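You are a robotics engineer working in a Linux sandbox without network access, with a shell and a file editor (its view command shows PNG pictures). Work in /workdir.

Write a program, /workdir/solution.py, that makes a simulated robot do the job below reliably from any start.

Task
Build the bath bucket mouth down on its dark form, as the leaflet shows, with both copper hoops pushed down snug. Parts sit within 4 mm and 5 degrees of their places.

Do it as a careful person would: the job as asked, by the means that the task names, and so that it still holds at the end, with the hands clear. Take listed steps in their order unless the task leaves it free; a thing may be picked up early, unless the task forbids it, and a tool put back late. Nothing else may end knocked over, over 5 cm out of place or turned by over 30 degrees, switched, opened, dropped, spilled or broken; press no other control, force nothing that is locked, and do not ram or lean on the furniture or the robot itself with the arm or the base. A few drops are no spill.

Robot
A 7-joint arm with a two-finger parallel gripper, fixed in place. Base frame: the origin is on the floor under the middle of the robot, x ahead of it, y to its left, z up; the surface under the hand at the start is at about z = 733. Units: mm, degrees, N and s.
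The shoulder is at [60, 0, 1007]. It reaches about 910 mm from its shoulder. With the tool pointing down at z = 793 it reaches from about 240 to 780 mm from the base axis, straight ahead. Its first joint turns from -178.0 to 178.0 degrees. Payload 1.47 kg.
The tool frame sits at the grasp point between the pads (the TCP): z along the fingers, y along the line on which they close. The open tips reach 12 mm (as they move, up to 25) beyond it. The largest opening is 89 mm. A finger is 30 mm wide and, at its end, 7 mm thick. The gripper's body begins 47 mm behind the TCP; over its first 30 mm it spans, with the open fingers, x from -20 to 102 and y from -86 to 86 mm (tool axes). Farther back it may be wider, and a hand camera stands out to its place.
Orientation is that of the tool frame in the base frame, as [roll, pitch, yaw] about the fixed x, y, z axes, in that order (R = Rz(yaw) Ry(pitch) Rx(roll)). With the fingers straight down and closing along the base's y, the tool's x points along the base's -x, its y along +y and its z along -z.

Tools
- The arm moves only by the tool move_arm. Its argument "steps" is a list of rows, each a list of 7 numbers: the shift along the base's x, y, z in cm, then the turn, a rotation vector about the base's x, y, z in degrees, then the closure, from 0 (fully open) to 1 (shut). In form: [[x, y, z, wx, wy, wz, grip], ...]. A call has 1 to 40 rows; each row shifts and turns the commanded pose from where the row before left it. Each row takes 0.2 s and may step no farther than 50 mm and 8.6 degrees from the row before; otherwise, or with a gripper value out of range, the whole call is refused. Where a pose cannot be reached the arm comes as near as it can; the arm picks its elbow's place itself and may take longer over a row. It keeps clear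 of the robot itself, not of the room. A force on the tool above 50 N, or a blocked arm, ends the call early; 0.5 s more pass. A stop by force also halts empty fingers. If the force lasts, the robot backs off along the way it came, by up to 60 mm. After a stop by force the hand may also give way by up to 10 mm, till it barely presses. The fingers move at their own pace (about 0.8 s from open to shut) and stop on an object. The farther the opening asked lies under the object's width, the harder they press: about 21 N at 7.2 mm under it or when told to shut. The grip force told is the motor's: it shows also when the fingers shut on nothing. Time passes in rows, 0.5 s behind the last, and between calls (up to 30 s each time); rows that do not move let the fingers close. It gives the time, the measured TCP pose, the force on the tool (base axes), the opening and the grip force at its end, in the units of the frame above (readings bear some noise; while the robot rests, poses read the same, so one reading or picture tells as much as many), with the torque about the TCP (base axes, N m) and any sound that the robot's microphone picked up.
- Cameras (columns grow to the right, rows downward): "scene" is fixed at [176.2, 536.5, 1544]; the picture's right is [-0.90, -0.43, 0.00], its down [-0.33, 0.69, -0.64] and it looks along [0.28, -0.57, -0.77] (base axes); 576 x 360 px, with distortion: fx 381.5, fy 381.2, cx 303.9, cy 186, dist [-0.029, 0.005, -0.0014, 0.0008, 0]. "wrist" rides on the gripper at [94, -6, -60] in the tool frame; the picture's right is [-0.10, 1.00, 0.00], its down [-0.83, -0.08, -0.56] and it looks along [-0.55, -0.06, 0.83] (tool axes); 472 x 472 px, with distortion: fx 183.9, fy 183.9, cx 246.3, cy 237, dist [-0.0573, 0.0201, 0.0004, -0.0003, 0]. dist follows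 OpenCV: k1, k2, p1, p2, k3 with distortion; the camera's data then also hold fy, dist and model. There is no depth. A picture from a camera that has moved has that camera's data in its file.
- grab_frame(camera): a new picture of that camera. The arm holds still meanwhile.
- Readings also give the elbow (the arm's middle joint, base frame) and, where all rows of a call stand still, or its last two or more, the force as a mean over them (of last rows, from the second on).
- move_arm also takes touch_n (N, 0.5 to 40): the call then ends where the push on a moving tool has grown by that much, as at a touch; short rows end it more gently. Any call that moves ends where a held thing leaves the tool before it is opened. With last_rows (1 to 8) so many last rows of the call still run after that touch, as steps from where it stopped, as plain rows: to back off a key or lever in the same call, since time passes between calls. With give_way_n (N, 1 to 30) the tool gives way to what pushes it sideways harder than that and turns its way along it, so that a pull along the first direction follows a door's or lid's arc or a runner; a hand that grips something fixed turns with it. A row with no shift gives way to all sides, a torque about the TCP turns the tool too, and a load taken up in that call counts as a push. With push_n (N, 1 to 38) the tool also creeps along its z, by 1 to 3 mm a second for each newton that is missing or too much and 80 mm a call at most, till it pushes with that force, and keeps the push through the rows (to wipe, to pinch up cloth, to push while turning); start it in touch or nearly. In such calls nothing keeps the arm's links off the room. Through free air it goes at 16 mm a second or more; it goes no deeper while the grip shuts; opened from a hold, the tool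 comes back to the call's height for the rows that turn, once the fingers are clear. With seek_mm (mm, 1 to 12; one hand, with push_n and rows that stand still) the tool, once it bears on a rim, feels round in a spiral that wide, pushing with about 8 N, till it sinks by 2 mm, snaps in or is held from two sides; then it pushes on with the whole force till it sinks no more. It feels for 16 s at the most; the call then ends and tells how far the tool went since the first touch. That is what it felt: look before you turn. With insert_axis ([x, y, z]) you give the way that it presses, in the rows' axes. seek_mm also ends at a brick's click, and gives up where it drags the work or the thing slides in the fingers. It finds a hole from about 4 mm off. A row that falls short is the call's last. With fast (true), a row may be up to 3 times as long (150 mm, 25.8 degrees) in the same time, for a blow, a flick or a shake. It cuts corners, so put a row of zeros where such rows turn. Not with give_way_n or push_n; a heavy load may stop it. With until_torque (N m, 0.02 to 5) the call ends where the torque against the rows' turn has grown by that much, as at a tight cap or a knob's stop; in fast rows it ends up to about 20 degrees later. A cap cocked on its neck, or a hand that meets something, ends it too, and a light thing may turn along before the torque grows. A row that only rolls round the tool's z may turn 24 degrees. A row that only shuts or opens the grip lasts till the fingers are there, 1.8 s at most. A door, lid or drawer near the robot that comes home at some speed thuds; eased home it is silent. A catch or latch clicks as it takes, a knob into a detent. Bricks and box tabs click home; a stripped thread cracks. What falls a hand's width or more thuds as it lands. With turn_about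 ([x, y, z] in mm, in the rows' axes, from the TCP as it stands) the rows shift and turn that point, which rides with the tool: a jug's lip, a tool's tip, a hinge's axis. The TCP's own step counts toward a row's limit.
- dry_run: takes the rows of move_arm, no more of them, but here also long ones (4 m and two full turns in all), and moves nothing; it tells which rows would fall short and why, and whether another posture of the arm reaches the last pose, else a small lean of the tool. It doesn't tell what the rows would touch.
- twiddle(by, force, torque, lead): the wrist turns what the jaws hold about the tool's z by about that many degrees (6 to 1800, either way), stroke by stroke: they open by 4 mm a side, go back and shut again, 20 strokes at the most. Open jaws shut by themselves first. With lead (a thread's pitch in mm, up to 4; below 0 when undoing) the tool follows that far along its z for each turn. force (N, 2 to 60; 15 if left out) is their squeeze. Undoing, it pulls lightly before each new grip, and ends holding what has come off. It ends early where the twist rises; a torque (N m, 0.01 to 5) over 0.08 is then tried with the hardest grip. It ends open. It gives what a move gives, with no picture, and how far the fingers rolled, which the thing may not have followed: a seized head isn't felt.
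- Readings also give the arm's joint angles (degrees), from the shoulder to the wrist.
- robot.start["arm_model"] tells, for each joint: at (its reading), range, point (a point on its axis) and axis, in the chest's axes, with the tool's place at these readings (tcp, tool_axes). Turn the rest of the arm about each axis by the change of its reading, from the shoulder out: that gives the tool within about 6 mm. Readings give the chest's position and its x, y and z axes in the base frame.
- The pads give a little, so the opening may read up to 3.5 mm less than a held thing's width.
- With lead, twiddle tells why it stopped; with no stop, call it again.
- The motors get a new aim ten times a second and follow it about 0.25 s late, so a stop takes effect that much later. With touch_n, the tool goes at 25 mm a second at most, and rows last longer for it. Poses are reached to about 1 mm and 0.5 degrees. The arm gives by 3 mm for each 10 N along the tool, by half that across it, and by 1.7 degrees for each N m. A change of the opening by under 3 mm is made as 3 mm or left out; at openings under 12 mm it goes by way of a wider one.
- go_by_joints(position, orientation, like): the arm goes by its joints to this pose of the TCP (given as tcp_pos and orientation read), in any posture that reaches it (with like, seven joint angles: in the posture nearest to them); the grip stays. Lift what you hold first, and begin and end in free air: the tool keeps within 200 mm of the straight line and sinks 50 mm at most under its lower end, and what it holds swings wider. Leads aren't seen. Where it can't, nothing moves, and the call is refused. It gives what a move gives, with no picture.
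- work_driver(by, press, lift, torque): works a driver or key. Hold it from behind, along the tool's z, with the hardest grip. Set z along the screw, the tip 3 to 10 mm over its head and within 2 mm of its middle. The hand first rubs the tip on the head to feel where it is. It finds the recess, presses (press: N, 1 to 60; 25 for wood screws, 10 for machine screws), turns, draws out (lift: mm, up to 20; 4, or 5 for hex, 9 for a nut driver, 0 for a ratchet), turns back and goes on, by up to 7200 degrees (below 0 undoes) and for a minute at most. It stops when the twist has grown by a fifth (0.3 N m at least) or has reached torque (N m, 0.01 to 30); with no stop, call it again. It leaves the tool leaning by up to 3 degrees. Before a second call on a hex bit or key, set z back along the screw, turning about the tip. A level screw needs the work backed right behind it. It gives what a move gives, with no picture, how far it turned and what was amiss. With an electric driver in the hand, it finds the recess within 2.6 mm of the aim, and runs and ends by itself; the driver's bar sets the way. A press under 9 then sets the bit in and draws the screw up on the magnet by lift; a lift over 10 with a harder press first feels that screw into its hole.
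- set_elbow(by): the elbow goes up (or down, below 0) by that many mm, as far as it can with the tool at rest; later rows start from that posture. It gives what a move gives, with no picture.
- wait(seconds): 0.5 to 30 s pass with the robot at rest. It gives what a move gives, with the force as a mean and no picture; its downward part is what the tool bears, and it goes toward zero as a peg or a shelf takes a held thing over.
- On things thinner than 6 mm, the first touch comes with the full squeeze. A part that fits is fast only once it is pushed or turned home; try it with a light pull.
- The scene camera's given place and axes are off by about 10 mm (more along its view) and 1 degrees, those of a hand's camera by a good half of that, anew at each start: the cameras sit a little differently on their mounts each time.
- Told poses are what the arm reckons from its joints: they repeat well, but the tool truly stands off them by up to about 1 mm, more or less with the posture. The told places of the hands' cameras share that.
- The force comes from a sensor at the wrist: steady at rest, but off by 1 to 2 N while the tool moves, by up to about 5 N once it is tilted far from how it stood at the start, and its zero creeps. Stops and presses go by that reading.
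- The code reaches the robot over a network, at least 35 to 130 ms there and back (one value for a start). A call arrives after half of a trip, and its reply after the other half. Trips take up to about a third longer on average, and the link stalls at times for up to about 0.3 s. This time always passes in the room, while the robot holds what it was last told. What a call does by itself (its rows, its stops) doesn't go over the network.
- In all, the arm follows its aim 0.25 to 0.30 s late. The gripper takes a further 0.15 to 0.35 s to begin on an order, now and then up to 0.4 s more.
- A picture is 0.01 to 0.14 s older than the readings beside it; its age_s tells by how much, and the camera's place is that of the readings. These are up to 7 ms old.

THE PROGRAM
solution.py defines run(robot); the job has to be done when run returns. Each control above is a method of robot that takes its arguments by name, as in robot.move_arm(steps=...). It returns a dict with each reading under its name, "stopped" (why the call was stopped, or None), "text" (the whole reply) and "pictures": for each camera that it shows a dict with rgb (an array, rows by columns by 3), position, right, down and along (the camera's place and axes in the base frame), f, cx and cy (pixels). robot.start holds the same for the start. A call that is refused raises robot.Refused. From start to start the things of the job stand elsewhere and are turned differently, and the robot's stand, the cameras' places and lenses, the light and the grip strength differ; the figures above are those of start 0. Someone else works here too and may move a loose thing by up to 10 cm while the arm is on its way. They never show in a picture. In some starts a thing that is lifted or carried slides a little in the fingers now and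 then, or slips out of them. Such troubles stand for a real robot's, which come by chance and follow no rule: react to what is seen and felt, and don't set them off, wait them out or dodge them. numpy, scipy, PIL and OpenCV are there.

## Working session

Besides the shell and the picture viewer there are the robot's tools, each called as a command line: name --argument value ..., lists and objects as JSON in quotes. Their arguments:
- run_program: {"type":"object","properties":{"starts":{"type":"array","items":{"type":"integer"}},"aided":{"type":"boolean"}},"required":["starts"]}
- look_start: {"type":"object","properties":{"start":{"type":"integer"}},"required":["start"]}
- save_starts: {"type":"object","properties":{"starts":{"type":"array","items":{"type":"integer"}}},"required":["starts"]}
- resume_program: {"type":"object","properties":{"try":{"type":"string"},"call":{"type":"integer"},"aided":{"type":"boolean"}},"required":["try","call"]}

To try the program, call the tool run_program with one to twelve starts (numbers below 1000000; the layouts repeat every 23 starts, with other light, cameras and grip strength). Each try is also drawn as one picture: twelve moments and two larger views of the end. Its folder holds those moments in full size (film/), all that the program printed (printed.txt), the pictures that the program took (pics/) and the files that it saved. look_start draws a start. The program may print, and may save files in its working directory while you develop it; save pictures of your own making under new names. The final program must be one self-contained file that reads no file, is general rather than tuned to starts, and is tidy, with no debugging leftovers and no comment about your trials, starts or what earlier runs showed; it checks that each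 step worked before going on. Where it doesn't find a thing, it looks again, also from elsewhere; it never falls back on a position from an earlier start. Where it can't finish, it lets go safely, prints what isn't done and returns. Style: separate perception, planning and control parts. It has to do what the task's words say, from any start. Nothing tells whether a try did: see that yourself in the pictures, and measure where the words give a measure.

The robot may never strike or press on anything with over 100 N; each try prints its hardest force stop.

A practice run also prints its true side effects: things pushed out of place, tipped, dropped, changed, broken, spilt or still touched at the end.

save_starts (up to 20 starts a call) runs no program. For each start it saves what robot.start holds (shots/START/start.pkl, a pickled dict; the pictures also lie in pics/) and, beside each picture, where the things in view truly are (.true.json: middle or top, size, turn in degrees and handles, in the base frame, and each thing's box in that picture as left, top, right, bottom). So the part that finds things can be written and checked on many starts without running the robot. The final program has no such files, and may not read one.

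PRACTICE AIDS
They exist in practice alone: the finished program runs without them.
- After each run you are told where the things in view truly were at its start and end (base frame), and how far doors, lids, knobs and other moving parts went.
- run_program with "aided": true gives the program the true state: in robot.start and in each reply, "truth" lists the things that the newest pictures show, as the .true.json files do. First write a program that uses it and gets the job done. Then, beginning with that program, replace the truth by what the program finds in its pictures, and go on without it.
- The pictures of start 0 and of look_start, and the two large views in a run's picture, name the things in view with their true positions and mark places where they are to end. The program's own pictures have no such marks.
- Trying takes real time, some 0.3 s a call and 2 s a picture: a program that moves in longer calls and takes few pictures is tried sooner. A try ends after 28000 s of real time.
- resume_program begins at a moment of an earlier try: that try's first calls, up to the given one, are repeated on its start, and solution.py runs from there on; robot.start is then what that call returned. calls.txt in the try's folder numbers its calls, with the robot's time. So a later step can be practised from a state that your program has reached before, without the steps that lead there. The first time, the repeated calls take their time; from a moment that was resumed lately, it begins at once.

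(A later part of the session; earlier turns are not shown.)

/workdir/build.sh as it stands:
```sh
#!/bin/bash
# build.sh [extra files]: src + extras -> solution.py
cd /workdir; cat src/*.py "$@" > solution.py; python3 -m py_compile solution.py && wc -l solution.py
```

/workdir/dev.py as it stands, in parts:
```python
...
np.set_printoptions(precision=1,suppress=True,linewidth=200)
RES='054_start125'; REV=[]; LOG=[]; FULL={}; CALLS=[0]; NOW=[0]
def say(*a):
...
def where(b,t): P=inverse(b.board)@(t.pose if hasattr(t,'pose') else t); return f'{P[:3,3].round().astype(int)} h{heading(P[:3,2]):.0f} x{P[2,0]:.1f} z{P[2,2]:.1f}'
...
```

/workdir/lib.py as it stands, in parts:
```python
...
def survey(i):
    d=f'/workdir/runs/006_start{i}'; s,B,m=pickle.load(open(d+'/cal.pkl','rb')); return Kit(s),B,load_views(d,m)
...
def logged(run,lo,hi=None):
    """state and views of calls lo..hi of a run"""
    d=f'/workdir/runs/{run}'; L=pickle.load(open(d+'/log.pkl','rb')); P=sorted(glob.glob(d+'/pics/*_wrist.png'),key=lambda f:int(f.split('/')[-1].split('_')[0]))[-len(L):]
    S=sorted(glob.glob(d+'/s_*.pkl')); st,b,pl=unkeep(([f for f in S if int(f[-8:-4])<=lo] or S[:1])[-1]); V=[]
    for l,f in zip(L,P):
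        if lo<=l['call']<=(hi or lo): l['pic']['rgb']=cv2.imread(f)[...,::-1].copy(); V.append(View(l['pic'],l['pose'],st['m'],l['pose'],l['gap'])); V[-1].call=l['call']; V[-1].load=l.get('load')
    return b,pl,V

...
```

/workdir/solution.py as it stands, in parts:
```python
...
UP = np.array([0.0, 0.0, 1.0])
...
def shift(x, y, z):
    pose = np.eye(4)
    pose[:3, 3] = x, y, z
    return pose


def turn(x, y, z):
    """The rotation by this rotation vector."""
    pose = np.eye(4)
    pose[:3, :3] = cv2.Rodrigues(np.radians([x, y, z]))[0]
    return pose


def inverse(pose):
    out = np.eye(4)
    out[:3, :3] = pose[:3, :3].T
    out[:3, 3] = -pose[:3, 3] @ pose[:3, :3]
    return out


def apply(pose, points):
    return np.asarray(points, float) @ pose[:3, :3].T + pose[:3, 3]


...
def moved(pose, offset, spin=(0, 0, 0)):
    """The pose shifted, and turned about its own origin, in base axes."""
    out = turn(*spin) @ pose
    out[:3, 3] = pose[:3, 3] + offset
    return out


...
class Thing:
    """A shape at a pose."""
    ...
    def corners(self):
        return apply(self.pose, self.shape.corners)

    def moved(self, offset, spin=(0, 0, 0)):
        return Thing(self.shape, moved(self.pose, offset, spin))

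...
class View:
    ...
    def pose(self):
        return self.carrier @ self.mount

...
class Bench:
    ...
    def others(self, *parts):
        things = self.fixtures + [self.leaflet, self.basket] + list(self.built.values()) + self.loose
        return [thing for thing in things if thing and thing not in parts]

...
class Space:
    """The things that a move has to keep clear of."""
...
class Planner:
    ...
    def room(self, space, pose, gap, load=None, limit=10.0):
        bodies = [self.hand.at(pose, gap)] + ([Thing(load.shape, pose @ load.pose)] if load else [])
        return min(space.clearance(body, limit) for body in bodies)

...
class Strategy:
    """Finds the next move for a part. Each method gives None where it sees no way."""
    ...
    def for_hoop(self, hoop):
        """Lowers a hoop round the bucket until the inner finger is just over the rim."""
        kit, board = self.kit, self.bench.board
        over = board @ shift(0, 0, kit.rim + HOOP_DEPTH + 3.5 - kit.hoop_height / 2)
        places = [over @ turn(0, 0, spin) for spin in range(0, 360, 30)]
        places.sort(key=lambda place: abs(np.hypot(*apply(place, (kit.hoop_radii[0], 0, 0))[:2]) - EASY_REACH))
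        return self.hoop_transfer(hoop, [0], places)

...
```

View /workdir/v/a.png

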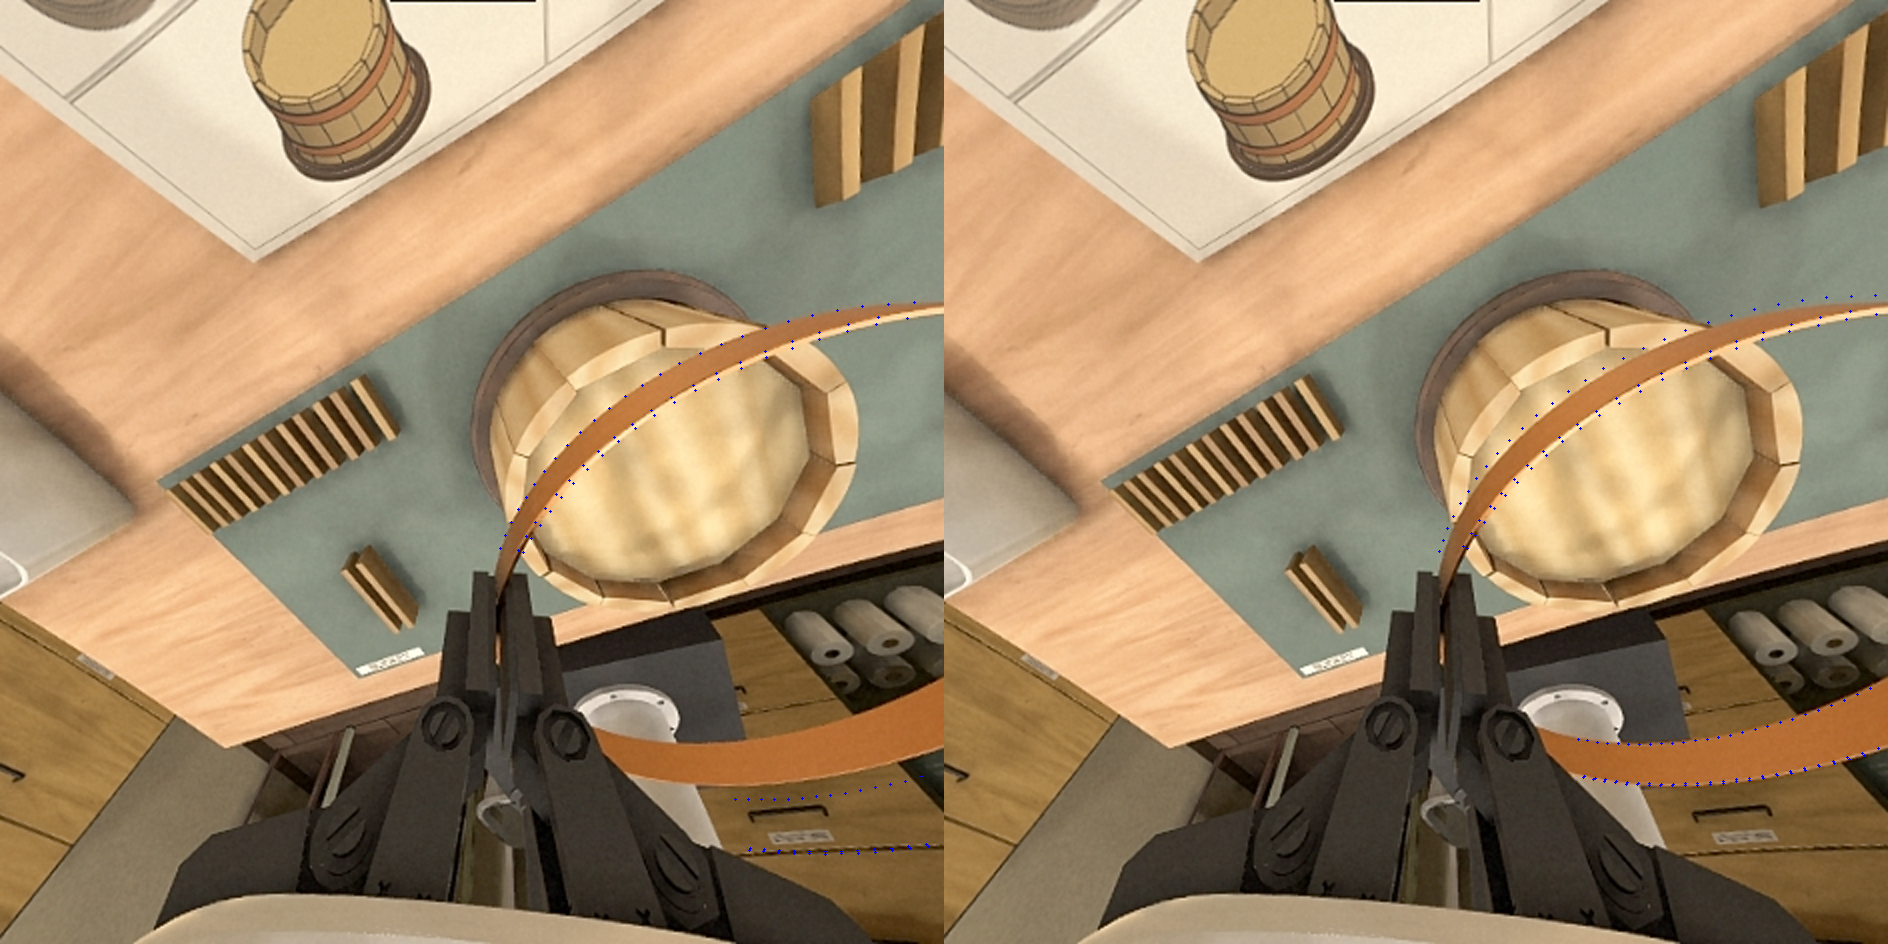

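```bash
cd /workdir && ./build.sh && awk 'length>120' solution.py | wc -l && python unused.py; diff old/solution_054.py solution.py | grep -c '^[<>]'; python - <<'E'
from lib import *
import types
# let_go: the put-back pose must leave room for a sagged hoop
b,pl,V=logged('054_start125',1069,1083); k=b.kit
b.loose=[]; h=Thing(k.hoops[0],b.board@shift(-58,271,k.hoop_height/2)); b.loose=[h]; m=Strategy(pl,b).for_hoop(h); b.loose=[]
hinge=shift(k.hoop_radii[0],0,0)
for a in (0,10,22):
    load=Thing(h.shape,inverse(m.grasp.pose)@h.pose@hinge@turn(0,-a,0)@inverse(hinge))
    sag=max(h.corners[:,2].min()-apply(m.grasp.pose,load.corners)[:,2].min(),0)
    print(a,round(sag),[round(pl.room(Space(b.others()),moved(m.grasp.pose,m.lift+s*UP),3,load),1) for s in (0,sag)])
b,pl,V=logged('054_start125',1,52); b.built={}; b.loose=[]; b.survey(V[-17:]); print([(b.kit.hoops.index(t.shape),where(b,t)) for t in b.loose if t.shape in b.kit.hoops],len(b.loose))
E
cp solution.py old/solution_057.py; rm -rf old/src_057; cp -r src old/src_057; df -h /workdir | tail -1
```

```text
2484 solution.py
0
def run
arg way_out self
undefined set()
71
0 0 [np.float64(10.0), np.float64(10.0)]
10 34 [np.float64(1.8), np.float64(10.0)]
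22 73 [np.float64(-28.6), np.float64(10.0)]
[(1, '[ -67 -274    9] h-155 x0.0 z1.0'), (0, '[-61 270   8] h-170 x0.0 z1.0')] 15
/dev/vda        252G   11G   72G  13% /
```

run_program --starts '[128,129,130,131,132,133,134,135,136,137,138,139]'

```text
start 128: the program ran to its end; ended at 1393 s after 879 calls; force stops 0; side effects: none; picture: runs/057_start128/film.png
truly, at the start (base frame, mm): bucket bottom middle [177.0, 483.0, 822.0], turned -132.0 degrees; bucket stave middle [315.0, 454.0, 750.0], turned 57.0 degrees; bucket stave middle [333.0, 561.0, 795.0], turned 138.0 degrees; bucket stave middle [378.0, 654.0, 742.0], turned 172.0 degrees; bucket stave middle [314.0, 711.0, 742.0], turned -177.0 degrees; bucket stave middle [248.0, 638.0, 795.0], turned 138.0 degrees; bucket stave middle [148.0, 663.0, 748.0], turned -61.0 degrees; bucket stave middle [601.0, 316.0, 795.0], turned -42.0 degrees; bucket stave middle [629.0, 290.0, 795.0], turned -42.0 degrees; bucket stave middle [657.0, 264.0, 795.0], turned -42.0 degrees; bucket stave middle [686.0, 239.0, 795.0], turned -42.0 degrees; bucket stave middle [714.0, 213.0, 795.0], turned -42.0 degrees; bucket stave middle [742.0, 187.0, 795.0], turned -42.0 degrees; large copper hoop middle [177.0, 483.0, 753.0], turned 138.0 degrees; small copper hoop middle [557.0, 134.0, 753.0], turned -35.0 degrees; bucket form middle [410.0, 348.0, 788.0], turned -42.0 degrees
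truly, at the end (base frame, mm): bucket bottom middle [410.0, 348.0, 835.0], turned -162.0 degrees; bucket stave middle [384.0, 430.0, 807.0], turned 108.0 degrees; bucket stave middle [429.0, 432.0, 807.0], turned 78.0 degrees; bucket stave middle [328.0, 322.0, 807.0], turned -162.0 degrees; bucket stave middle [326.0, 366.0, 807.0], turned 168.0 degrees; bucket stave middle [352.0, 284.0, 807.0], turned -132.0 degrees; bucket stave middle [347.0, 406.0, 807.0], turned 138.0 degrees; bucket stave middle [473.0, 290.0, 807.0], turned -42.0 degrees; bucket stave middle [468.0, 411.0, 807.0], turned 48.0 degrees; bucket stave middle [492.0, 374.0, 807.0], turned 18.0 degrees; bucket stave middle [436.0, 266.0, 807.0], turned -72.0 degrees; bucket stave middle [494.0, 329.0, 807.0], turned -12.0 degrees; bucket stave middle [392.0, 264.0, 807.0], turned -102.0 degrees; large copper hoop middle [410.0, 348.0, 784.0], turned -57.0 degrees; small copper hoop middle [410.0, 348.0, 833.0], turned 133.0 degrees; bucket form middle [410.0, 348.0, 788.0], turned -42.0 degrees
The bucket is built, with both hoops pushed down.

start 129: the program ran to its end; ended at 1156 s after 744 calls; force stops 0; side effects: none; picture: runs/057_start129/film.png
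truly, at the start (base frame, mm): bucket bottom middle [400.0, 175.0, 821.0], turned 179.0 degrees; bucket stave middle [558.0, 72.0, 794.0], turned 89.0 degrees; bucket stave middle [566.0, 110.0, 794.0], turned 88.0 degrees; bucket stave middle [649.0, 185.0, 741.0], turned 142.0 degrees; bucket stave middle [556.0, 172.0, 769.0], turned 177.0 degrees; bucket stave middle [561.0, 223.0, 794.0], turned 89.0 degrees; bucket stave middle [562.0, 261.0, 794.0], turned 89.0 degrees; bucket stave middle [551.0, -248.0, 794.0], turned -91.0 degrees; bucket stave middle [550.0, -287.0, 794.0], turned -91.0 degrees; bucket stave middle [455.0, -375.0, 761.0], turned 7.0 degrees; bucket stave middle [548.0, -361.0, 794.0], turned -91.0 degrees; bucket stave middle [547.0, -399.0, 794.0], turned -91.0 degrees; bucket stave middle [546.0, -437.0, 794.0], turned -91.0 degrees; large copper hoop middle [400.0, 175.0, 752.0], turned 89.0 degrees; small copper hoop middle [350.0, -394.0, 752.0], turned -88.0 degrees; bucket form middle [450.0, -85.0, 787.0], turned -91.0 degrees
truly, at the end (base frame, mm): bucket bottom middle [451.0, -86.0, 833.0], turned 149.0 degrees; bucket stave middle [523.0, -129.0, 806.0], turned -31.0 degrees; bucket stave middle [494.0, -13.0, 806.0], turned 59.0 degrees; bucket stave middle [378.0, -41.0, 806.0], turned 149.0 degrees; bucket stave middle [452.0, -1.0, 806.0], turned 89.0 degrees; bucket stave middle [491.0, -160.0, 806.0], turned -61.0 degrees; bucket stave middle [525.0, -45.0, 806.0], turned 29.0 degrees; bucket stave middle [535.0, -87.0, 806.0], turned -1.0 degrees; bucket stave middle [448.0, -170.0, 806.0], turned -91.0 degrees; bucket stave middle [410.0, -11.0, 806.0], turned 119.0 degrees; bucket stave middle [366.0, -84.0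, 806.0], turned 179.0 degrees; bucket stave middle [406.0, -158.0, 806.0], turned -121.0 degrees; bucket stave middle [376.0, -126.0, 806.0], turned -151.0 degrees; large copper hoop middle [451.0, -85.0, 783.0], turned -2.0 degrees; small copper hoop middle [451.0, -85.0, 832.0], turned 179.0 degrees; bucket form middle [450.0, -86.0, 787.0], turned -91.0 degrees
The bucket is built, with both hoops pushed down.

start 130: the program ran to its end; ended at 1127 s after 738 calls; force stops 0; side effects: none; picture: runs/057_start130/film.png
truly, at the start (base frame, mm): bucket bottom middle [440.0, 171.0, 815.0], turned 175.0 degrees; bucket stave middle [577.0, 64.0, 789.0], turned 85.0 degrees; bucket stave middle [651.0, 93.0, 736.0], turned 77.0 degrees; bucket stave middle [582.0, 137.0, 789.0], turned 85.0 degrees; bucket stave middle [576.0, 174.0, 789.0], turned 85.0 degrees; bucket stave middle [685.0, 198.0, 736.0], turned -66.0 degrees; bucket stave middle [591.0, 248.0, 789.0], turned 85.0 degrees; bucket stave middle [551.0, -253.0, 789.0], turned -95.0 degrees; bucket stave middle [548.0, -290.0, 789.0], turned -95.0 degrees; bucket stave middle [546.0, -328.0, 789.0], turned -95.0 degrees; bucket stave middle [543.0, -365.0, 789.0], turned -95.0 degrees; bucket stave middle [540.0, -402.0, 789.0], turned -95.0 degrees; bucket stave middle [519.0, -439.0, 789.0], turned -93.0 degrees; large copper hoop middle [440.0, 214.0, 747.0], turned -148.0 degrees; small copper hoop middle [388.0, -389.0, 747.0], turned -37.0 degrees; bucket form middle [462.0, -87.0, 781.0], turned -95.0 degrees
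truly, at the end (base frame, mm): bucket bottom middle [462.0, -87.0, 827.0], turned 146.0 degrees; bucket stave middle [378.0, -81.0, 800.0], turned 176.0 degrees; bucket stave middle [393.0, -40.0, 800.0], turned 146.0 degrees; bucket stave middle [468.0, -4.0, 800.0], turned 86.0 degrees; bucket stave middle [509.0, -18.0, 800.0], turned 55.0 degrees; bucket stave middle [426.0, -12.0, 800.0], turned 116.0 degrees; bucket stave middle [455.0, -171.0, 800.0], turned -95.0 degrees; bucket stave middle [545.0, -94.0, 800.0], turned -4.0 degrees; bucket stave middle [537.0, -51.0, 800.0], turned 25.0 degrees; bucket stave middle [415.0, -156.0, 800.0], turned -124.0 degrees; bucket stave middle [498.0, -163.0, 800.0], turned -65.0 degrees; bucket stave middle [531.0, -135.0, 800.0], turned -35.0 degrees; bucket stave middle [386.0, -124.0, 800.0], turned -154.0 degrees; large copper hoop middle [462.0, -87.0, 778.0], turned 115.0 degrees; small copper hoop middle [462.0, -87.0, 826.0], turned -131.0 degrees; bucket form middle [462.0, -87.0, 781.0], turned -95.0 degrees
The bucket is built, with both hoops pushed down.

start 131: the program ran to its end; ended at 1267 s after 788 calls; force stops 0; side effects: none; picture: runs/057_start131/film.png
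truly, at the start (base frame, mm): bucket bottom middle [141.0, 535.0, 816.0], turned -134.0 degrees; bucket stave middle [271.0, 765.0, 738.0], turned -150.0 degrees; bucket stave middle [303.0, 611.0, 788.0], turned 136.0 degrees; bucket stave middle [275.0, 638.0, 788.0], turned 136.0 degrees; bucket stave middle [247.0, 665.0, 788.0], turned 136.0 degrees; bucket stave middle [335.0, 743.0, 733.0], turned -120.0 degrees; bucket stave middle [178.0, 701.0, 762.0], turned 168.0 degrees; bucket stave middle [571.0, 352.0, 788.0], turned -44.0 degrees; bucket stave middle [599.0, 325.0, 788.0], turned -44.0 degrees; bucket stave middle [627.0, 297.0, 788.0], turned -44.0 degrees; bucket stave middle [567.0, 255.0, 742.0], turned 165.0 degrees; bucket stave middle [683.0, 243.0, 788.0], turned -44.0 degrees; bucket stave middle [712.0, 215.0, 788.0], turned -44.0 degrees; large copper hoop middle [92.0, 571.0, 745.0], turned -80.0 degrees; small copper hoop middle [488.0, 128.0, 745.0], turned 102.0 degrees; bucket form middle [376.0, 390.0, 780.0], turned -44.0 degrees
truly, at the end (base frame, mm): bucket bottom middle [376.0, 390.0, 829.0], turned 76.0 degrees; bucket stave middle [291.0, 411.0, 800.0], turned 166.0 degrees; bucket stave middle [461.0, 414.0, 800.0], turned 16.0 degrees; bucket stave middle [315.0, 327.0, 800.0], turned -134.0 degrees; bucket stave middle [355.0, 305.0, 800.0], turned -104.0 degrees; bucket stave middle [291.0, 366.0, 800.0], turned -164.0 degrees; bucket stave middle [352.0, 475.0, 801.0], turned 106.0 degrees; bucket stave middle [400.0, 305.0, 800.0], turned -74.0 degrees; bucket stave middle [397.0, 475.0, 800.0], turned 76.0 degrees; bucket stave middle [437.0, 453.0, 800.0], turned 46.0 degrees; bucket stave middle [313.0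, 451.0, 800.0], turned 136.0 degrees; bucket stave middle [439.0, 329.0, 800.0], turned -44.0 degrees; bucket stave middle [461.0, 369.0, 800.0], turned -14.0 degrees; large copper hoop middle [376.0, 390.0, 777.0], turned -175.0 degrees; small copper hoop middle [376.0, 391.0, 827.0], turned 27.0 degrees; bucket form middle [376.0, 390.0, 780.0], turned -44.0 degrees
The bucket is built, with both hoops pushed down.

start 132: the program ran to its end; ended at 1145 s after 753 calls; force stops 0; side effects: none; picture: runs/057_start132/film.png
truly, at the start (base frame, mm): bucket bottom middle [123.0, 532.0, 807.0], turned -132.0 degrees; bucket stave middle [254.0, 748.0, 729.0], turned 173.0 degrees; bucket stave middle [272.0, 609.0, 781.0], turned 138.0 degrees; bucket stave middle [245.0, 634.0, 781.0], turned 138.0 degrees; bucket stave middle [217.0, 658.0, 781.0], turned 138.0 degrees; bucket stave middle [190.0, 683.0, 781.0], turned 138.0 degrees; bucket stave middle [167.0, 777.0, 732.0], turned -54.0 degrees; bucket stave middle [533.0, 375.0, 781.0], turned -42.0 degrees; bucket stave middle [561.0, 350.0, 781.0], turned -42.0 degrees; bucket stave middle [588.0, 326.0, 781.0], turned -42.0 degrees; bucket stave middle [616.0, 301.0, 781.0], turned -42.0 degrees; bucket stave middle [643.0, 276.0, 781.0], turned -42.0 degrees; bucket stave middle [671.0, 252.0, 781.0], turned -42.0 degrees; large copper hoop middle [123.0, 532.0, 740.0], turned 138.0 degrees; small copper hoop middle [490.0, 161.0, 740.0], turned 26.0 degrees; bucket form middle [349.0, 404.0, 773.0], turned -42.0 degrees
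truly, at the end (base frame, mm): bucket bottom middle [349.0, 404.0, 819.0], turned -102.0 degrees; bucket stave middle [267.0, 421.0, 792.0], turned 168.0 degrees; bucket stave middle [411.0, 349.0, 792.0], turned -42.0 degrees; bucket stave middle [427.0, 430.0, 792.0], turned 18.0 degrees; bucket stave middle [430.0, 387.0, 792.0], turned -12.0 degrees; bucket stave middle [366.0, 485.0, 792.0], turned 78.0 degrees; bucket stave middle [270.0, 378.0, 792.0], turned -162.0 degrees; bucket stave middle [323.0, 483.0, 792.0], turned 108.0 degrees; bucket stave middle [404.0, 466.0, 792.0], turned 48.0 degrees; bucket stave middle [293.0, 342.0, 792.0], turned -132.0 degrees; bucket stave middle [332.0, 323.0, 792.0], turned -102.0 degrees; bucket stave middle [375.0, 326.0, 792.0], turned -72.0 degrees; bucket stave middle [287.0, 459.0, 792.0], turned 138.0 degrees; large copper hoop middle [349.0, 404.0, 770.0], turned 64.0 degrees; small copper hoop middle [349.0, 404.0, 817.0], turned -47.0 degrees; bucket form middle [349.0, 404.0, 773.0], turned -42.0 degrees
The bucket is built, with both hoops pushed down.

start 133: the program ran to its end; ended at 1549 s after 963 calls; force stops 0; side effects: none; picture: runs/057_start133/film.png
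truly, at the start (base frame, mm): bucket bottom middle [178.0, 565.0, 816.0], turned -135.0 degrees; bucket stave middle [359.0, 607.0, 789.0], turned 135.0 degrees; bucket stave middle [333.0, 634.0, 789.0], turned 135.0 degrees; bucket stave middle [307.0, 660.0, 789.0], turned 135.0 degrees; bucket stave middle [289.0, 771.0, 739.0], turned -118.0 degrees; bucket stave middle [254.0, 713.0, 789.0], turned 135.0 degrees; bucket stave middle [186.0, 782.0, 740.0], turned -73.0 degrees; bucket stave middle [533.0, 344.0, 746.0], turned -103.0 degrees; bucket stave middle [608.0, 357.0, 789.0], turned -45.0 degrees; bucket stave middle [634.0, 331.0, 789.0], turned -45.0 degrees; bucket stave middle [661.0, 305.0, 789.0], turned -45.0 degrees; bucket stave middle [687.0, 278.0, 789.0], turned -45.0 degrees; bucket stave middle [713.0, 252.0, 789.0], turned -45.0 degrees; large copper hoop middle [132.0, 576.0, 748.0], turned -145.0 degrees; small copper hoop middle [552.0, 117.0, 748.0], turned -145.0 degrees
truly, at the end (base frame, mm): bucket bottom middle [398.0, 423.0, 828.0], turned -105.0 degrees; bucket stave middle [420.0, 504.0, 801.0], turned 75.0 degrees; bucket stave middle [479.0, 401.0, 800.0], turned -15.0 degrees; bucket stave middle [376.0, 504.0, 801.0], turned 105.0 degrees; bucket stave middle [317.0, 402.0, 800.0], turned -165.0 degrees; bucket stave middle [457.0, 482.0, 801.0], turned 45.0 degrees; bucket stave middle [317.0, 445.0, 800.0], turned 165.0 degrees; bucket stave middle [339.0, 482.0, 800.0], turned 135.0 degrees; bucket stave middle [457.0, 364.0, 800.0], turned -45.0 degrees; bucket stave middle [339.0, 364.0, 800.0], turned -135.0 degrees; bucket stave middle [376.0, 343.0, 800.0], turned -105.0 degrees; bucket stave middle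 [419.0, 342.0, 800.0], turned -75.0 degrees; bucket stave middle [479.0, 445.0, 800.0], turned 15.0 degrees; large copper hoop middle [398.0, 423.0, 778.0], turned 40.0 degrees; small copper hoop middle [398.0, 423.0, 827.0], turned 78.0 degrees; bucket form middle [398.0, 423.0, 782.0], turned -45.0 degrees
The bucket is built, with both hoops pushed down.

start 134: the program ran to its end; ended at 1196 s after 762 calls; force stops 0; side effects: none; picture: runs/057_start134/film.png
truly, at the start (base frame, mm): bucket bottom middle [397.0, 189.0, 821.0], turned -175.0 degrees; bucket stave middle [565.0, 117.0, 793.0], turned 94.0 degrees; bucket stave middle [571.0, 158.0, 793.0], turned 94.0 degrees; bucket stave middle [568.0, 198.0, 793.0], turned 94.0 degrees; bucket stave middle [585.0, 264.0, 794.0], turned 94.0 degrees; bucket stave middle [657.0, 240.0, 737.0], turned -47.0 degrees; bucket stave middle [520.0, 321.0, 793.0], turned 150.0 degrees; bucket stave middle [415.0, -210.0, 746.0], turned 132.0 degrees; bucket stave middle [602.0, -260.0, 793.0], turned -86.0 degrees; bucket stave middle [605.0, -300.0, 793.0], turned -86.0 degrees; bucket stave middle [608.0, -339.0, 793.0], turned -86.0 degrees; bucket stave middle [611.0, -379.0, 793.0], turned -86.0 degrees; bucket stave middle [614.0, -419.0, 793.0], turned -86.0 degrees; large copper hoop middle [378.0, 254.0, 749.0], turned -88.0 degrees; small copper hoop middle [446.0, -372.0, 749.0], turned -163.0 degrees; bucket form middle [477.0, -59.0, 785.0], turned -86.0 degrees
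truly, at the end (base frame, mm): bucket bottom middle [477.0, -59.0, 835.0], turned -26.0 degrees; bucket stave middle [471.0, 30.0, 805.0], turned 94.0 degrees; bucket stave middle [566.0, -52.0, 805.0], turned 4.0 degrees; bucket stave middle [558.0, -98.0, 805.0], turned -26.0 degrees; bucket stave middle [388.0, -66.0, 805.0], turned -176.0 degrees; bucket stave middle [396.0, -20.0, 805.0], turned 154.0 degrees; bucket stave middle [484.0, -149.0, 805.0], turned -86.0 degrees; bucket stave middle [427.0, 15.0, 805.0], turned 124.0 degrees; bucket stave middle [403.0, -109.0, 805.0], turned -146.0 degrees; bucket stave middle [528.0, -133.0, 805.0], turned -56.0 degrees; bucket stave middle [551.0, -9.0, 805.0], turned 34.0 degrees; bucket stave middle [516.0, 21.0, 805.0], turned 64.0 degrees; bucket stave middle [438.0, -140.0, 805.0], turned -116.0 degrees; large copper hoop middle [477.0, -59.0, 782.0], turned 5.0 degrees; small copper hoop middle [477.0, -59.0, 834.0], turned -69.0 degrees; bucket form middle [477.0, -59.0, 785.0], turned -86.0 degrees
The bucket is built, with both hoops pushed down.

start 135: the program ran to its end; ended at 1989 s after 1240 calls; force stops 0; side effects: none; picture: runs/057_start135/film.png
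truly, at the start (base frame, mm): bucket bottom middle [410.0, 358.0, 810.0], turned -174.0 degrees; bucket stave middle [583.0, 254.0, 783.0], turned 96.0 degrees; bucket stave middle [579.0, 292.0, 783.0], turned 96.0 degrees; bucket stave middle [669.0, 360.0, 729.0], turned -165.0 degrees; bucket stave middle [572.0, 369.0, 783.0], turned 96.0 degrees; bucket stave middle [568.0, 407.0, 783.0], turned 96.0 degrees; bucket stave middle [678.0, 503.0, 729.0], turned 177.0 degrees; bucket stave middle [631.0, -81.0, 783.0], turned 96.0 degrees; bucket stave middle [454.0, -82.0, 738.0], turned -37.0 degrees; bucket stave middle [622.0, -149.0, 783.0], turned -84.0 degrees; bucket stave middle [579.0, -34.0, 738.0], turned -124.0 degrees; bucket stave middle [629.0, -226.0, 783.0], turned -84.0 degrees; bucket stave middle [633.0, -264.0, 783.0], turned -84.0 degrees; large copper hoop middle [471.0, -253.0, 740.0], turned -11.0 degrees; small copper hoop middle [390.0, 337.0, 740.0], turned 172.0 degrees; bucket form middle [493.0, 81.0, 775.0], turned -84.0 degrees
truly, at the end (base frame, mm): bucket bottom middle [493.0, 81.0, 823.0], turned -144.0 degrees; bucket stave middle [543.0, 10.0, 795.0], turned -54.0 degrees; bucket stave middle [579.0, 89.0, 795.0], turned 6.0 degrees; bucket stave middle [443.0, 151.0, 795.0], turned 125.0 degrees; bucket stave middle [501.0, -5.0, 795.0], turned -84.0 degrees; bucket stave middle [407.0, 72.0, 795.0], turned -174.0 degrees; bucket stave middle [414.0, 117.0, 795.0], turned 156.0 degrees; bucket stave middle [563.0, 131.0, 795.0], turned 36.0 degrees; bucket stave middle [529.0, 160.0, 795.0], turned 66.0 degrees; bucket stave middle [572.0, 45.0, 795.0], turned -24.0 degrees; bucket stave middle [485.0, 167.0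, 795.0], turned 95.0 degrees; bucket stave middle [423.0, 31.0, 795.0], turned -144.0 degrees; bucket stave middle [457.0, 2.0, 795.0], turned -114.0 degrees; large copper hoop middle [493.0, 81.0, 772.0], turned 84.0 degrees; small copper hoop middle [493.0, 81.0, 821.0], turned -134.0 degrees; bucket form middle [493.0, 81.0, 775.0], turned -84.0 degrees
Trouble: the fingers met something on their way in.
Trouble: the part is not between the fingers.
Trouble: a move was stopped: stopped in row 3: the held thing left the tool; the commanded pose is now the measured one.
Trouble: the part is not between the fingers.
The bucket is built, with both hoops pushed down.

start 136: the program ran to its end; ended at 1454 s after 971 calls; force stops 0; side effects: none; picture: runs/057_start136/film.png
truly, at the start (base frame, mm): bucket bottom middle [164.0, 544.0, 818.0], turned -134.0 degrees; bucket stave middle [343.0, 591.0, 791.0], turned 136.0 degrees; bucket stave middle [313.0, 750.0, 739.0], turned -95.0 degrees; bucket stave middle [289.0, 642.0, 791.0], turned 136.0 degrees; bucket stave middle [263.0, 668.0, 791.0], turned 136.0 degrees; bucket stave middle [236.0, 693.0, 791.0], turned 136.0 degrees; bucket stave middle [209.0, 719.0, 791.0], turned 136.0 degrees; bucket stave middle [572.0, 374.0, 791.0], turned -44.0 degrees; bucket stave middle [598.0, 349.0, 791.0], turned -44.0 degrees; bucket stave middle [407.0, 246.0, 748.0], turned -22.0 degrees; bucket stave middle [652.0, 297.0, 791.0], turned -43.0 degrees; bucket stave middle [626.0, 272.0, 791.0], turned -135.0 degrees; bucket stave middle [706.0, 246.0, 791.0], turned -44.0 degrees; large copper hoop middle [129.0, 543.0, 750.0], turned -4.0 degrees; small copper hoop middle [547.0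, 174.0, 750.0], turned 37.0 degrees; bucket form middle [387.0, 409.0, 784.0], turned -44.0 degrees
truly, at the end (base frame, mm): bucket bottom middle [387.0, 409.0, 830.0], turned -103.0 degrees; bucket stave middle [445.0, 469.0, 803.0], turned 46.0 degrees; bucket stave middle [307.0, 385.0, 802.0], turned -164.0 degrees; bucket stave middle [407.0, 490.0, 803.0], turned 76.0 degrees; bucket stave middle [364.0, 489.0, 803.0], turned 106.0 degrees; bucket stave middle [368.0, 328.0, 802.0], turned -104.0 degrees; bucket stave middle [330.0, 348.0, 802.0], turned -134.0 degrees; bucket stave middle [411.0, 329.0, 802.0], turned -74.0 degrees; bucket stave middle [467.0, 432.0, 803.0], turned 16.0 degrees; bucket stave middle [306.0, 428.0, 803.0], turned 166.0 degrees; bucket stave middle [468.0, 389.0, 803.0], turned -14.0 degrees; bucket stave middle [327.0, 466.0, 803.0], turned 136.0 degrees; bucket stave middle [448.0, 351.0, 802.0], turned -44.0 degrees; large copper hoop middle [387.0, 409.0, 781.0], turned -168.0 degrees; small copper hoop middle [387.0, 409.0, 829.0], turned -125.0 degrees; bucket form middle [387.0, 409.0, 784.0], turned -44.0 degrees
Trouble: a part is not where it was.
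The bucket is built, with both hoops pushed down.

start 137: the program ran to its end; ended at 1355 s after 865 calls; force stops 0; side effects: none; picture: runs/057_start137/film.png
truly, at the start (base frame, mm): bucket bottom middle [204.0, 448.0, 813.0], turned -136.0 degrees; bucket stave middle [397.0, 489.0, 785.0], turned 134.0 degrees; bucket stave middle [369.0, 518.0, 785.0], turned 135.0 degrees; bucket stave middle [299.0, 363.0, 739.0], turned 80.0 degrees; bucket stave middle [315.0, 575.0, 785.0], turned 134.0 degrees; bucket stave middle [359.0, 633.0, 733.0], turned -99.0 degrees; bucket stave middle [201.0, 672.0, 779.0], turned -130.0 degrees; bucket stave middle [629.0, 247.0, 785.0], turned -46.0 degrees; bucket stave middle [656.0, 219.0, 785.0], turned -46.0 degrees; bucket stave middle [683.0, 190.0, 785.0], turned -46.0 degrees; bucket stave middle [711.0, 162.0, 785.0], turned -46.0 degrees; bucket stave middle [738.0, 133.0, 785.0], turned -46.0 degrees; bucket stave middle [765.0, 105.0, 785.0], turned -46.0 degrees; large copper hoop middle [191.0, 452.0, 741.0], turned -63.0 degrees; small copper hoop middle [609.0, 61.0, 741.0], turned 41.0 degrees; bucket form middle [434.0, 293.0, 777.0], turned -46.0 degrees
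truly, at the end (base frame, mm): bucket bottom middle [435.0, 293.0, 826.0], turned 14.0 degrees; bucket stave middle [459.0, 378.0, 797.0], turned 74.0 degrees; bucket stave middle [498.0, 355.0, 797.0], turned 44.0 degrees; bucket stave middle [349.0, 318.0, 797.0], turned 164.0 degrees; bucket stave middle [520.0, 315.0, 797.0], turned 14.0 degrees; bucket stave middle [349.0, 272.0, 797.0], turned -166.0 degrees; bucket stave middle [373.0, 357.0, 797.0], turned 134.0 degrees; bucket stave middle [414.0, 379.0, 797.0], turned 104.0 degrees; bucket stave middle [371.0, 232.0, 797.0], turned -136.0 degrees; bucket stave middle [410.0, 208.0, 797.0], turned -106.0 degrees; bucket stave middle [456.0, 207.0, 797.0], turned -76.0 degrees; bucket stave middle [496.0, 230.0, 797.0], turned -46.0 degrees; bucket stave middle [520.0, 269.0, 797.0], turned -16.0 degrees; large copper hoop middle [435.0, 293.0, 774.0], turned -137.0 degrees; small copper hoop middle [434.0, 294.0, 825.0], turned -35.0 degrees; bucket form middle [435.0, 293.0, 777.0], turned -46.0 degrees
Trouble: a part is not where it was.
The bucket is built, with both hoops pushed down.

start 138: the program ran to its end; ended at 1650 s after 1102 calls; force stops 0; side effects: none; picture: runs/057_start138/film.png
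truly, at the start (base frame, mm): bucket bottom middle [377.0, 135.0, 817.0], turned 178.0 degrees; bucket stave middle [445.0, 8.0, 746.0], turned -2.0 degrees; bucket stave middle [534.0, 67.0, 790.0], turned 87.0 degrees; bucket stave middle [634.0, 211.0, 738.0], turned 129.0 degrees; bucket stave middle [529.0, 134.0, 765.0], turned -173.0 degrees; bucket stave middle [647.0, 189.0, 746.0], turned -42.0 degrees; bucket stave middle [445.0, 275.0, 744.0], turned -66.0 degrees; bucket stave middle [519.0, -290.0, 790.0], turned -92.0 degrees; bucket stave middle [441.0, -317.0, 746.0], turned 171.0 degrees; bucket stave middle [516.0, -365.0, 790.0], turned -92.0 degrees; bucket stave middle [515.0, -403.0, 790.0], turned -92.0 degrees; bucket stave middle [513.0, -440.0, 790.0], turned -92.0 degrees; bucket stave middle [511.0, -478.0, 790.0], turned -92.0 degrees; large copper hoop middle [360.0, 122.0, 749.0], turned 155.0 degrees; small copper hoop middle [296.0, -471.0, 747.0], turned -144.0 degrees; bucket form middle [423.0, -126.0, 783.0], turned -92.0 degrees
truly, at the end (base frame, mm): bucket bottom middle [423.0, -126.0, 829.0], turned 178.0 degrees; bucket stave middle [494.0, -171.0, 802.0], turned -32.0 degrees; bucket stave middle [462.0, -201.0, 803.0], turned -62.0 degrees; bucket stave middle [352.0, -81.0, 802.0], turned 148.0 degrees; bucket stave middle [507.0, -130.0, 802.0], turned -2.0 degrees; bucket stave middle [384.0, -51.0, 802.0], turned 118.0 degrees; bucket stave middle [426.0, -42.0, 802.0], turned 88.0 degrees; bucket stave middle [339.0, -123.0, 803.0], turned 178.0 degrees; bucket stave middle [468.0, -55.0, 802.0], turned 58.0 degrees; bucket stave middle [498.0, -87.0, 802.0], turned 28.0 degrees; bucket stave middle [378.0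, -198.0, 802.0], turned -122.0 degrees; bucket stave middle [348.0, -165.0, 802.0], turned -152.0 degrees; bucket stave middle [419.0, -211.0, 802.0], turned -93.0 degrees; large copper hoop middle [423.0, -126.0, 779.0], turned -148.0 degrees; small copper hoop middle [423.0, -127.0, 827.0], turned -108.0 degrees; bucket form middle [423.0, -126.0, 783.0], turned -92.0 degrees
Trouble: a part is not where it was.
Trouble: no stave that can be gripped is in sight.
The bucket is built, with both hoops pushed down.

start 139: the program ran to its end; ended at 1382 s after 845 calls; force stops 0; side effects: none; picture: runs/057_start139/film.png
truly, at the start (base frame, mm): bucket bottom middle [470.0, 262.0, 809.0], turned 175.0 degrees; bucket stave middle [623.0, 146.0, 781.0], turned 85.0 degrees; bucket stave middle [616.0, 185.0, 781.0], turned 85.0 degrees; bucket stave middle [729.0, 289.0, 728.0], turned 65.0 degrees; bucket stave middle [634.0, 261.0, 781.0], turned 85.0 degrees; bucket stave middle [538.0, 335.0, 750.0], turned 16.0 degrees; bucket stave middle [610.0, 401.0, 732.0], turned -123.0 degrees; bucket stave middle [593.0, -180.0, 781.0], turned -95.0 degrees; bucket stave middle [589.0, -218.0, 781.0], turned -95.0 degrees; bucket stave middle [471.0, -176.0, 736.0], turned -158.0 degrees; bucket stave middle [582.0, -294.0, 781.0], turned -95.0 degrees; bucket stave middle [578.0, -333.0, 781.0], turned -95.0 degrees; bucket stave middle [575.0, -371.0, 781.0], turned -95.0 degrees; large copper hoop middle [448.0, 287.0, 739.0], turned -31.0 degrees; small copper hoop middle [424.0, -312.0, 739.0], turned -115.0 degrees; bucket form middle [503.0, -7.0, 774.0], turned -95.0 degrees
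truly, at the end (base frame, mm): bucket bottom middle [503.0, -7.0, 821.0], turned -155.0 degrees; bucket stave middle [539.0, -85.0, 794.0], turned -65.0 degrees; bucket stave middle [495.0, -93.0, 793.0], turned -95.0 degrees; bucket stave middle [467.0, 72.0, 793.0], turned 115.0 degrees; bucket stave middle [573.0, -57.0, 794.0], turned -35.0 degrees; bucket stave middle [553.0, 63.0, 793.0], turned 55.0 degrees; bucket stave middle [432.0, 43.0, 793.0], turned 145.0 degrees; bucket stave middle [453.0, -77.0, 793.0], turned -125.0 degrees; bucket stave middle [582.0, 29.0, 793.0], turned 25.0 degrees; bucket stave middle [511.0, 79.0, 793.0], turned 85.0 degrees; bucket stave middle [417.0, 1.0, 793.0], turned 175.0 degrees; bucket stave middle [424.0, -43.0, 793.0], turned -155.0 degrees; bucket stave middle [589.0, -15.0, 793.0], turned -5.0 degrees; large copper hoop middle [503.0, -7.0, 771.0], turned 60.0 degrees; small copper hoop middle [503.0, -7.0, 820.0], turned -1.0 degrees; bucket form middle [503.0, -7.0, 774.0], turned -95.0 degrees
The bucket is built, with both hoops pushed down.
```

```bash
cd /workdir && cat > chk57.py <<'E'
import numpy as np
D={128:"410 348 835 -162;384 430 807 108;429 432 807 78;328 322 807 -162;326 366 807 168;352 284 807 -132;347 406 807 138;473 290 807 -42;468 411 807 48;492 374 807 18;436 266 807 -72;494 329 807 -12;392 264 807 -102;410 348 784 0;410 348 833 0;410 348 788 -42",
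129:"451 -86 833 149;523 -129 806 -31;494 -13 806 59;378 -41 806 149;452 -1 806 89;491 -160 806 -61;525 -45 806 29;535 -87 806 -1;448 -170 806 -91;410 -11 806 119;366 -84 806 179;406 -158 806 -121;376 -126 806 -151;451 -85 783 0;451 -85 832 0;450 -86 787 -91",
130:"462 -87 827 146;378 -81 800 176;393 -40 800 146;468 -4 800 86;509 -18 800 55;426 -12 800 116;455 -171 800 -95;545 -94 800 -4;537 -51 800 25;415 -156 800 -124;498 -163 800 -65;531 -135 800 -35;386 -124 800 -154;462 -87 778 0;462 -87 826 0;462 -87 781 -95",
131:"376 390 829 76;291 411 800 166;461 414 800 16;315 327 800 -134;355 305 800 -104;291 366 800 -164;352 475 801 106;400 305 800 -74;397 475 800 76;437 453 800 46;313 451 800 136;439 329 800 -44;461 369 800 -14;376 390 777 0;376 391 827 0;376 390 780 -44",
132:"349 404 819 -102;267 421 792 168;411 349 792 -42;427 430 792 18;430 387 792 -12;366 485 792 78;270 378 792 -162;323 483 792 108;404 466 792 48;293 342 792 -132;332 323 792 -102;375 326 792 -72;287 459 792 138;349 404 770 0;349 404 817 0;349 404 773 -42",
133:"398 423 828 -105;420 504 801 75;479 401 800 -15;376 504 801 105;317 402 800 -165;457 482 801 45;317 445 800 165;339 482 800 135;457 364 800 -45;339 364 800 -135;376 343 800 -105;419 342 800 -75;479 445 800 15;398 423 778 0;398 423 827 0;398 423 782 -45",
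134:"477 -59 835 -26;471 30 805 94;566 -52 805 4;558 -98 805 -26;388 -66 805 -176;396 -20 805 154;484 -149 805 -86;427 15 805 124;403 -109 805 -146;528 -133 805 -56;551 -9 805 34;516 21 805 64;438 -140 805 -116;477 -59 782 0;477 -59 834 0;477 -59 785 -86",
135:"493 81 823 -144;543 10 795 -54;579 89 795 6;443 151 795 125;501 -5 795 -84;407 72 795 -174;414 117 795 156;563 131 795 36;529 160 795 66;572 45 795 -24;485 167 795 95;423 31 795 -144;457 2 795 -114;493 81 772 0;493 81 821 0;493 81 775 -84",
136:"387 409 830 -103;445 469 803 46;307 385 802 -164;407 490 803 76;364 489 803 106;368 328 802 -104;330 348 802 -134;411 329 802 -74;467 432 803 16;306 428 803 166;468 389 803 -14;327 466 803 136;448 351 802 -44;387 409 781 0;387 409 829 0;387 409 784 -44",
137:"435 293 826 14;459 378 797 74;498 355 797 44;349 318 797 164;520 315 797 14;349 272 797 -166;373 357 797 134;414 379 797 104;371 232 797 -136;410 208 797 -106;456 207 797 -76;496 230 797 -46;520 269 797 -16;435 293 774 0;434 294 825 0;435 293 777 -46",
138:"423 -126 829 178;494 -171 802 -32;462 -201 803 -62;352 -81 802 148;507 -130 802 -2;384 -51 802 118;426 -42 802 88;339 -123 803 178;468 -55 802 58;498 -87 802 28;378 -198 802 -122;348 -165 802 -152;419 -211 802 -93;423 -126 779 0;423 -127 827 0;423 -126 783 -92",
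139:"503 -7 821 -155;539 -85 794 -65;495 -93 793 -95;467 72 793 115;573 -57 794 -35;553 63 793 55;432 43 793 145;453 -77 793 -125;582 29 793 25;511 79 793 85;417 1 793 175;424 -43 793 -155;589 -15 793 -5;503 -7 771 0;503 -7 820 0;503 -7 774 -95"}
for n,s in D.items():
    A=np.array([r.split() for r in s.split(';')],float); f=A[-1]; R=A[:-1]-f; S=R[1:13]
    k=np.round(S[:,3]/30); a=np.radians(30*k+f[3]); r=np.hypot(*S[:,:2].T).mean()
    e=np.hypot(S[:,0]-r*np.cos(a),S[:,1]-r*np.sin(a))
    print(n,'seats',len(set(k%12)),f'r {r:.1f} off {e.max():.1f} turn {np.abs((R[:13,3]+15)%30-15).max():.0f} z {S[:,2].min():.0f}..{S[:,2].max():.0f} bottom',R[0,:3],'large',R[13,:3],'small',R[14,:3])
E
python chk57.py; ls runs/057_start128/film | tail -4; cmp solution.py runs/057_start128/solution.py && echo "file on disk = tested file"; grep -nE "open\(|pickle|truth|imwrite|^import|^from|start [0-9]|print\(" solution.py
python - <<'E'
import cv2,glob,numpy as np
ims=[]
for n in range(128,140):
    im=cv2.imread(f'/workdir/runs/057_start{n}/film.png'); h,w=im.shape[:2]
    im=im[int(h*.6):,w//2:]; im=cv2.resize(im,(520,int(520*im.shape[0]/im.shape[1])),interpolation=cv2.INTER_AREA); cv2.putText(im,str(n),(5,im.shape[0]-10),0,.8,(0,255,255),2); ims.append(im)
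cv2.imwrite('/workdir/v/a.png',np.vstack([np.hstack(ims[i:i+3]) for i in range(0,12,3)]))
E
```

```text
128 seats 12 r 86.0 off 1.1 turn 0 z 19..19 bottom [ 0.  0. 47.] large [ 0.  0. -4.] small [ 0.  0. 45.]
129 seats 12 r 84.7 off 1.5 turn 0 z 19..19 bottom [ 1.  0. 46.] large [ 1.  1. -4.] small [ 1.  1. 45.]
130 seats 12 r 83.7 off 1.6 turn 1 z 19..19 bottom [ 0.  0. 46.] large [ 0.  0. -3.] small [ 0.  0. 45.]
131 seats 12 r 87.9 off 0.6 turn 0 z 20..21 bottom [ 0.  0. 49.] large [ 0.  0. -3.] small [ 0.  1. 47.]
132 seats 12 r 82.9 off 0.9 turn 0 z 19..19 bottom [ 0.  0. 46.] large [ 0.  0. -3.] small [ 0.  0. 44.]
133 seats 12 r 83.6 off 0.9 turn 0 z 18..19 bottom [ 0.  0. 46.] large [ 0.  0. -4.] small [ 0.  0. 45.]
134 seats 12 r 89.5 off 1.0 turn 0 z 20..20 bottom [ 0.  0. 50.] large [ 0.  0. -3.] small [ 0.  0. 49.]
135 seats 12 r 86.5 off 1.3 turn 1 z 20..20 bottom [ 0.  0. 48.] large [ 0.  0. -3.] small [ 0.  0. 46.]
136 seats 12 r 83.4 off 1.4 turn 1 z 18..19 bottom [ 0.  0. 46.] large [ 0.  0. -3.] small [ 0.  0. 45.]
137 seats 12 r 88.5 off 1.1 turn 0 z 20..20 bottom [ 0.  0. 49.] large [ 0.  0. -3.] small [-1.  1. 48.]
138 seats 12 r 84.4 off 1.3 turn 1 z 19..20 bottom [ 0.  0. 46.] large [ 0.  0. -4.] small [ 0. -1. 44.]
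139 seats 12 r 86.4 off 0.9 turn 0 z 19..20 bottom [ 0.  0. 47.] large [ 0.  0. -3.] small [ 0.  0. 46.]
08_857s.png
09_1005s.png
10_1238s.png
11_1393s.png
file on disk = tested file
5:import collections
6:import functools
7:import itertools
9:import cv2
10:import numpy as np
11:from scipy import ndimage
12:from scipy.spatial import ConvexHull
13:from scipy.spatial.transform import Rotation
1684:    def is_open(self, space, stave):
1759:    def into_the_open(self, stave, most):
1762:        if abs(stave.pose[2, 2]) > 0.5 or self.is_open(space, stave):
1776:                if self.is_open(space, goal) and self.is_open(space, nearly):
1796:            yield from (self.into_the_open(stave, most) for stave in staves if most)
1804:                  and not self.is_open(Space(bench.fixtures + wall), stave)]
2462:                print(f"Trouble: {trouble}.")
2482:            print(f"Gave up: {error}.")
2484:    print(f"Not in place: {', '.join(missing)}." if missing else "The bucket is built, with both hoops pushed down.")
```

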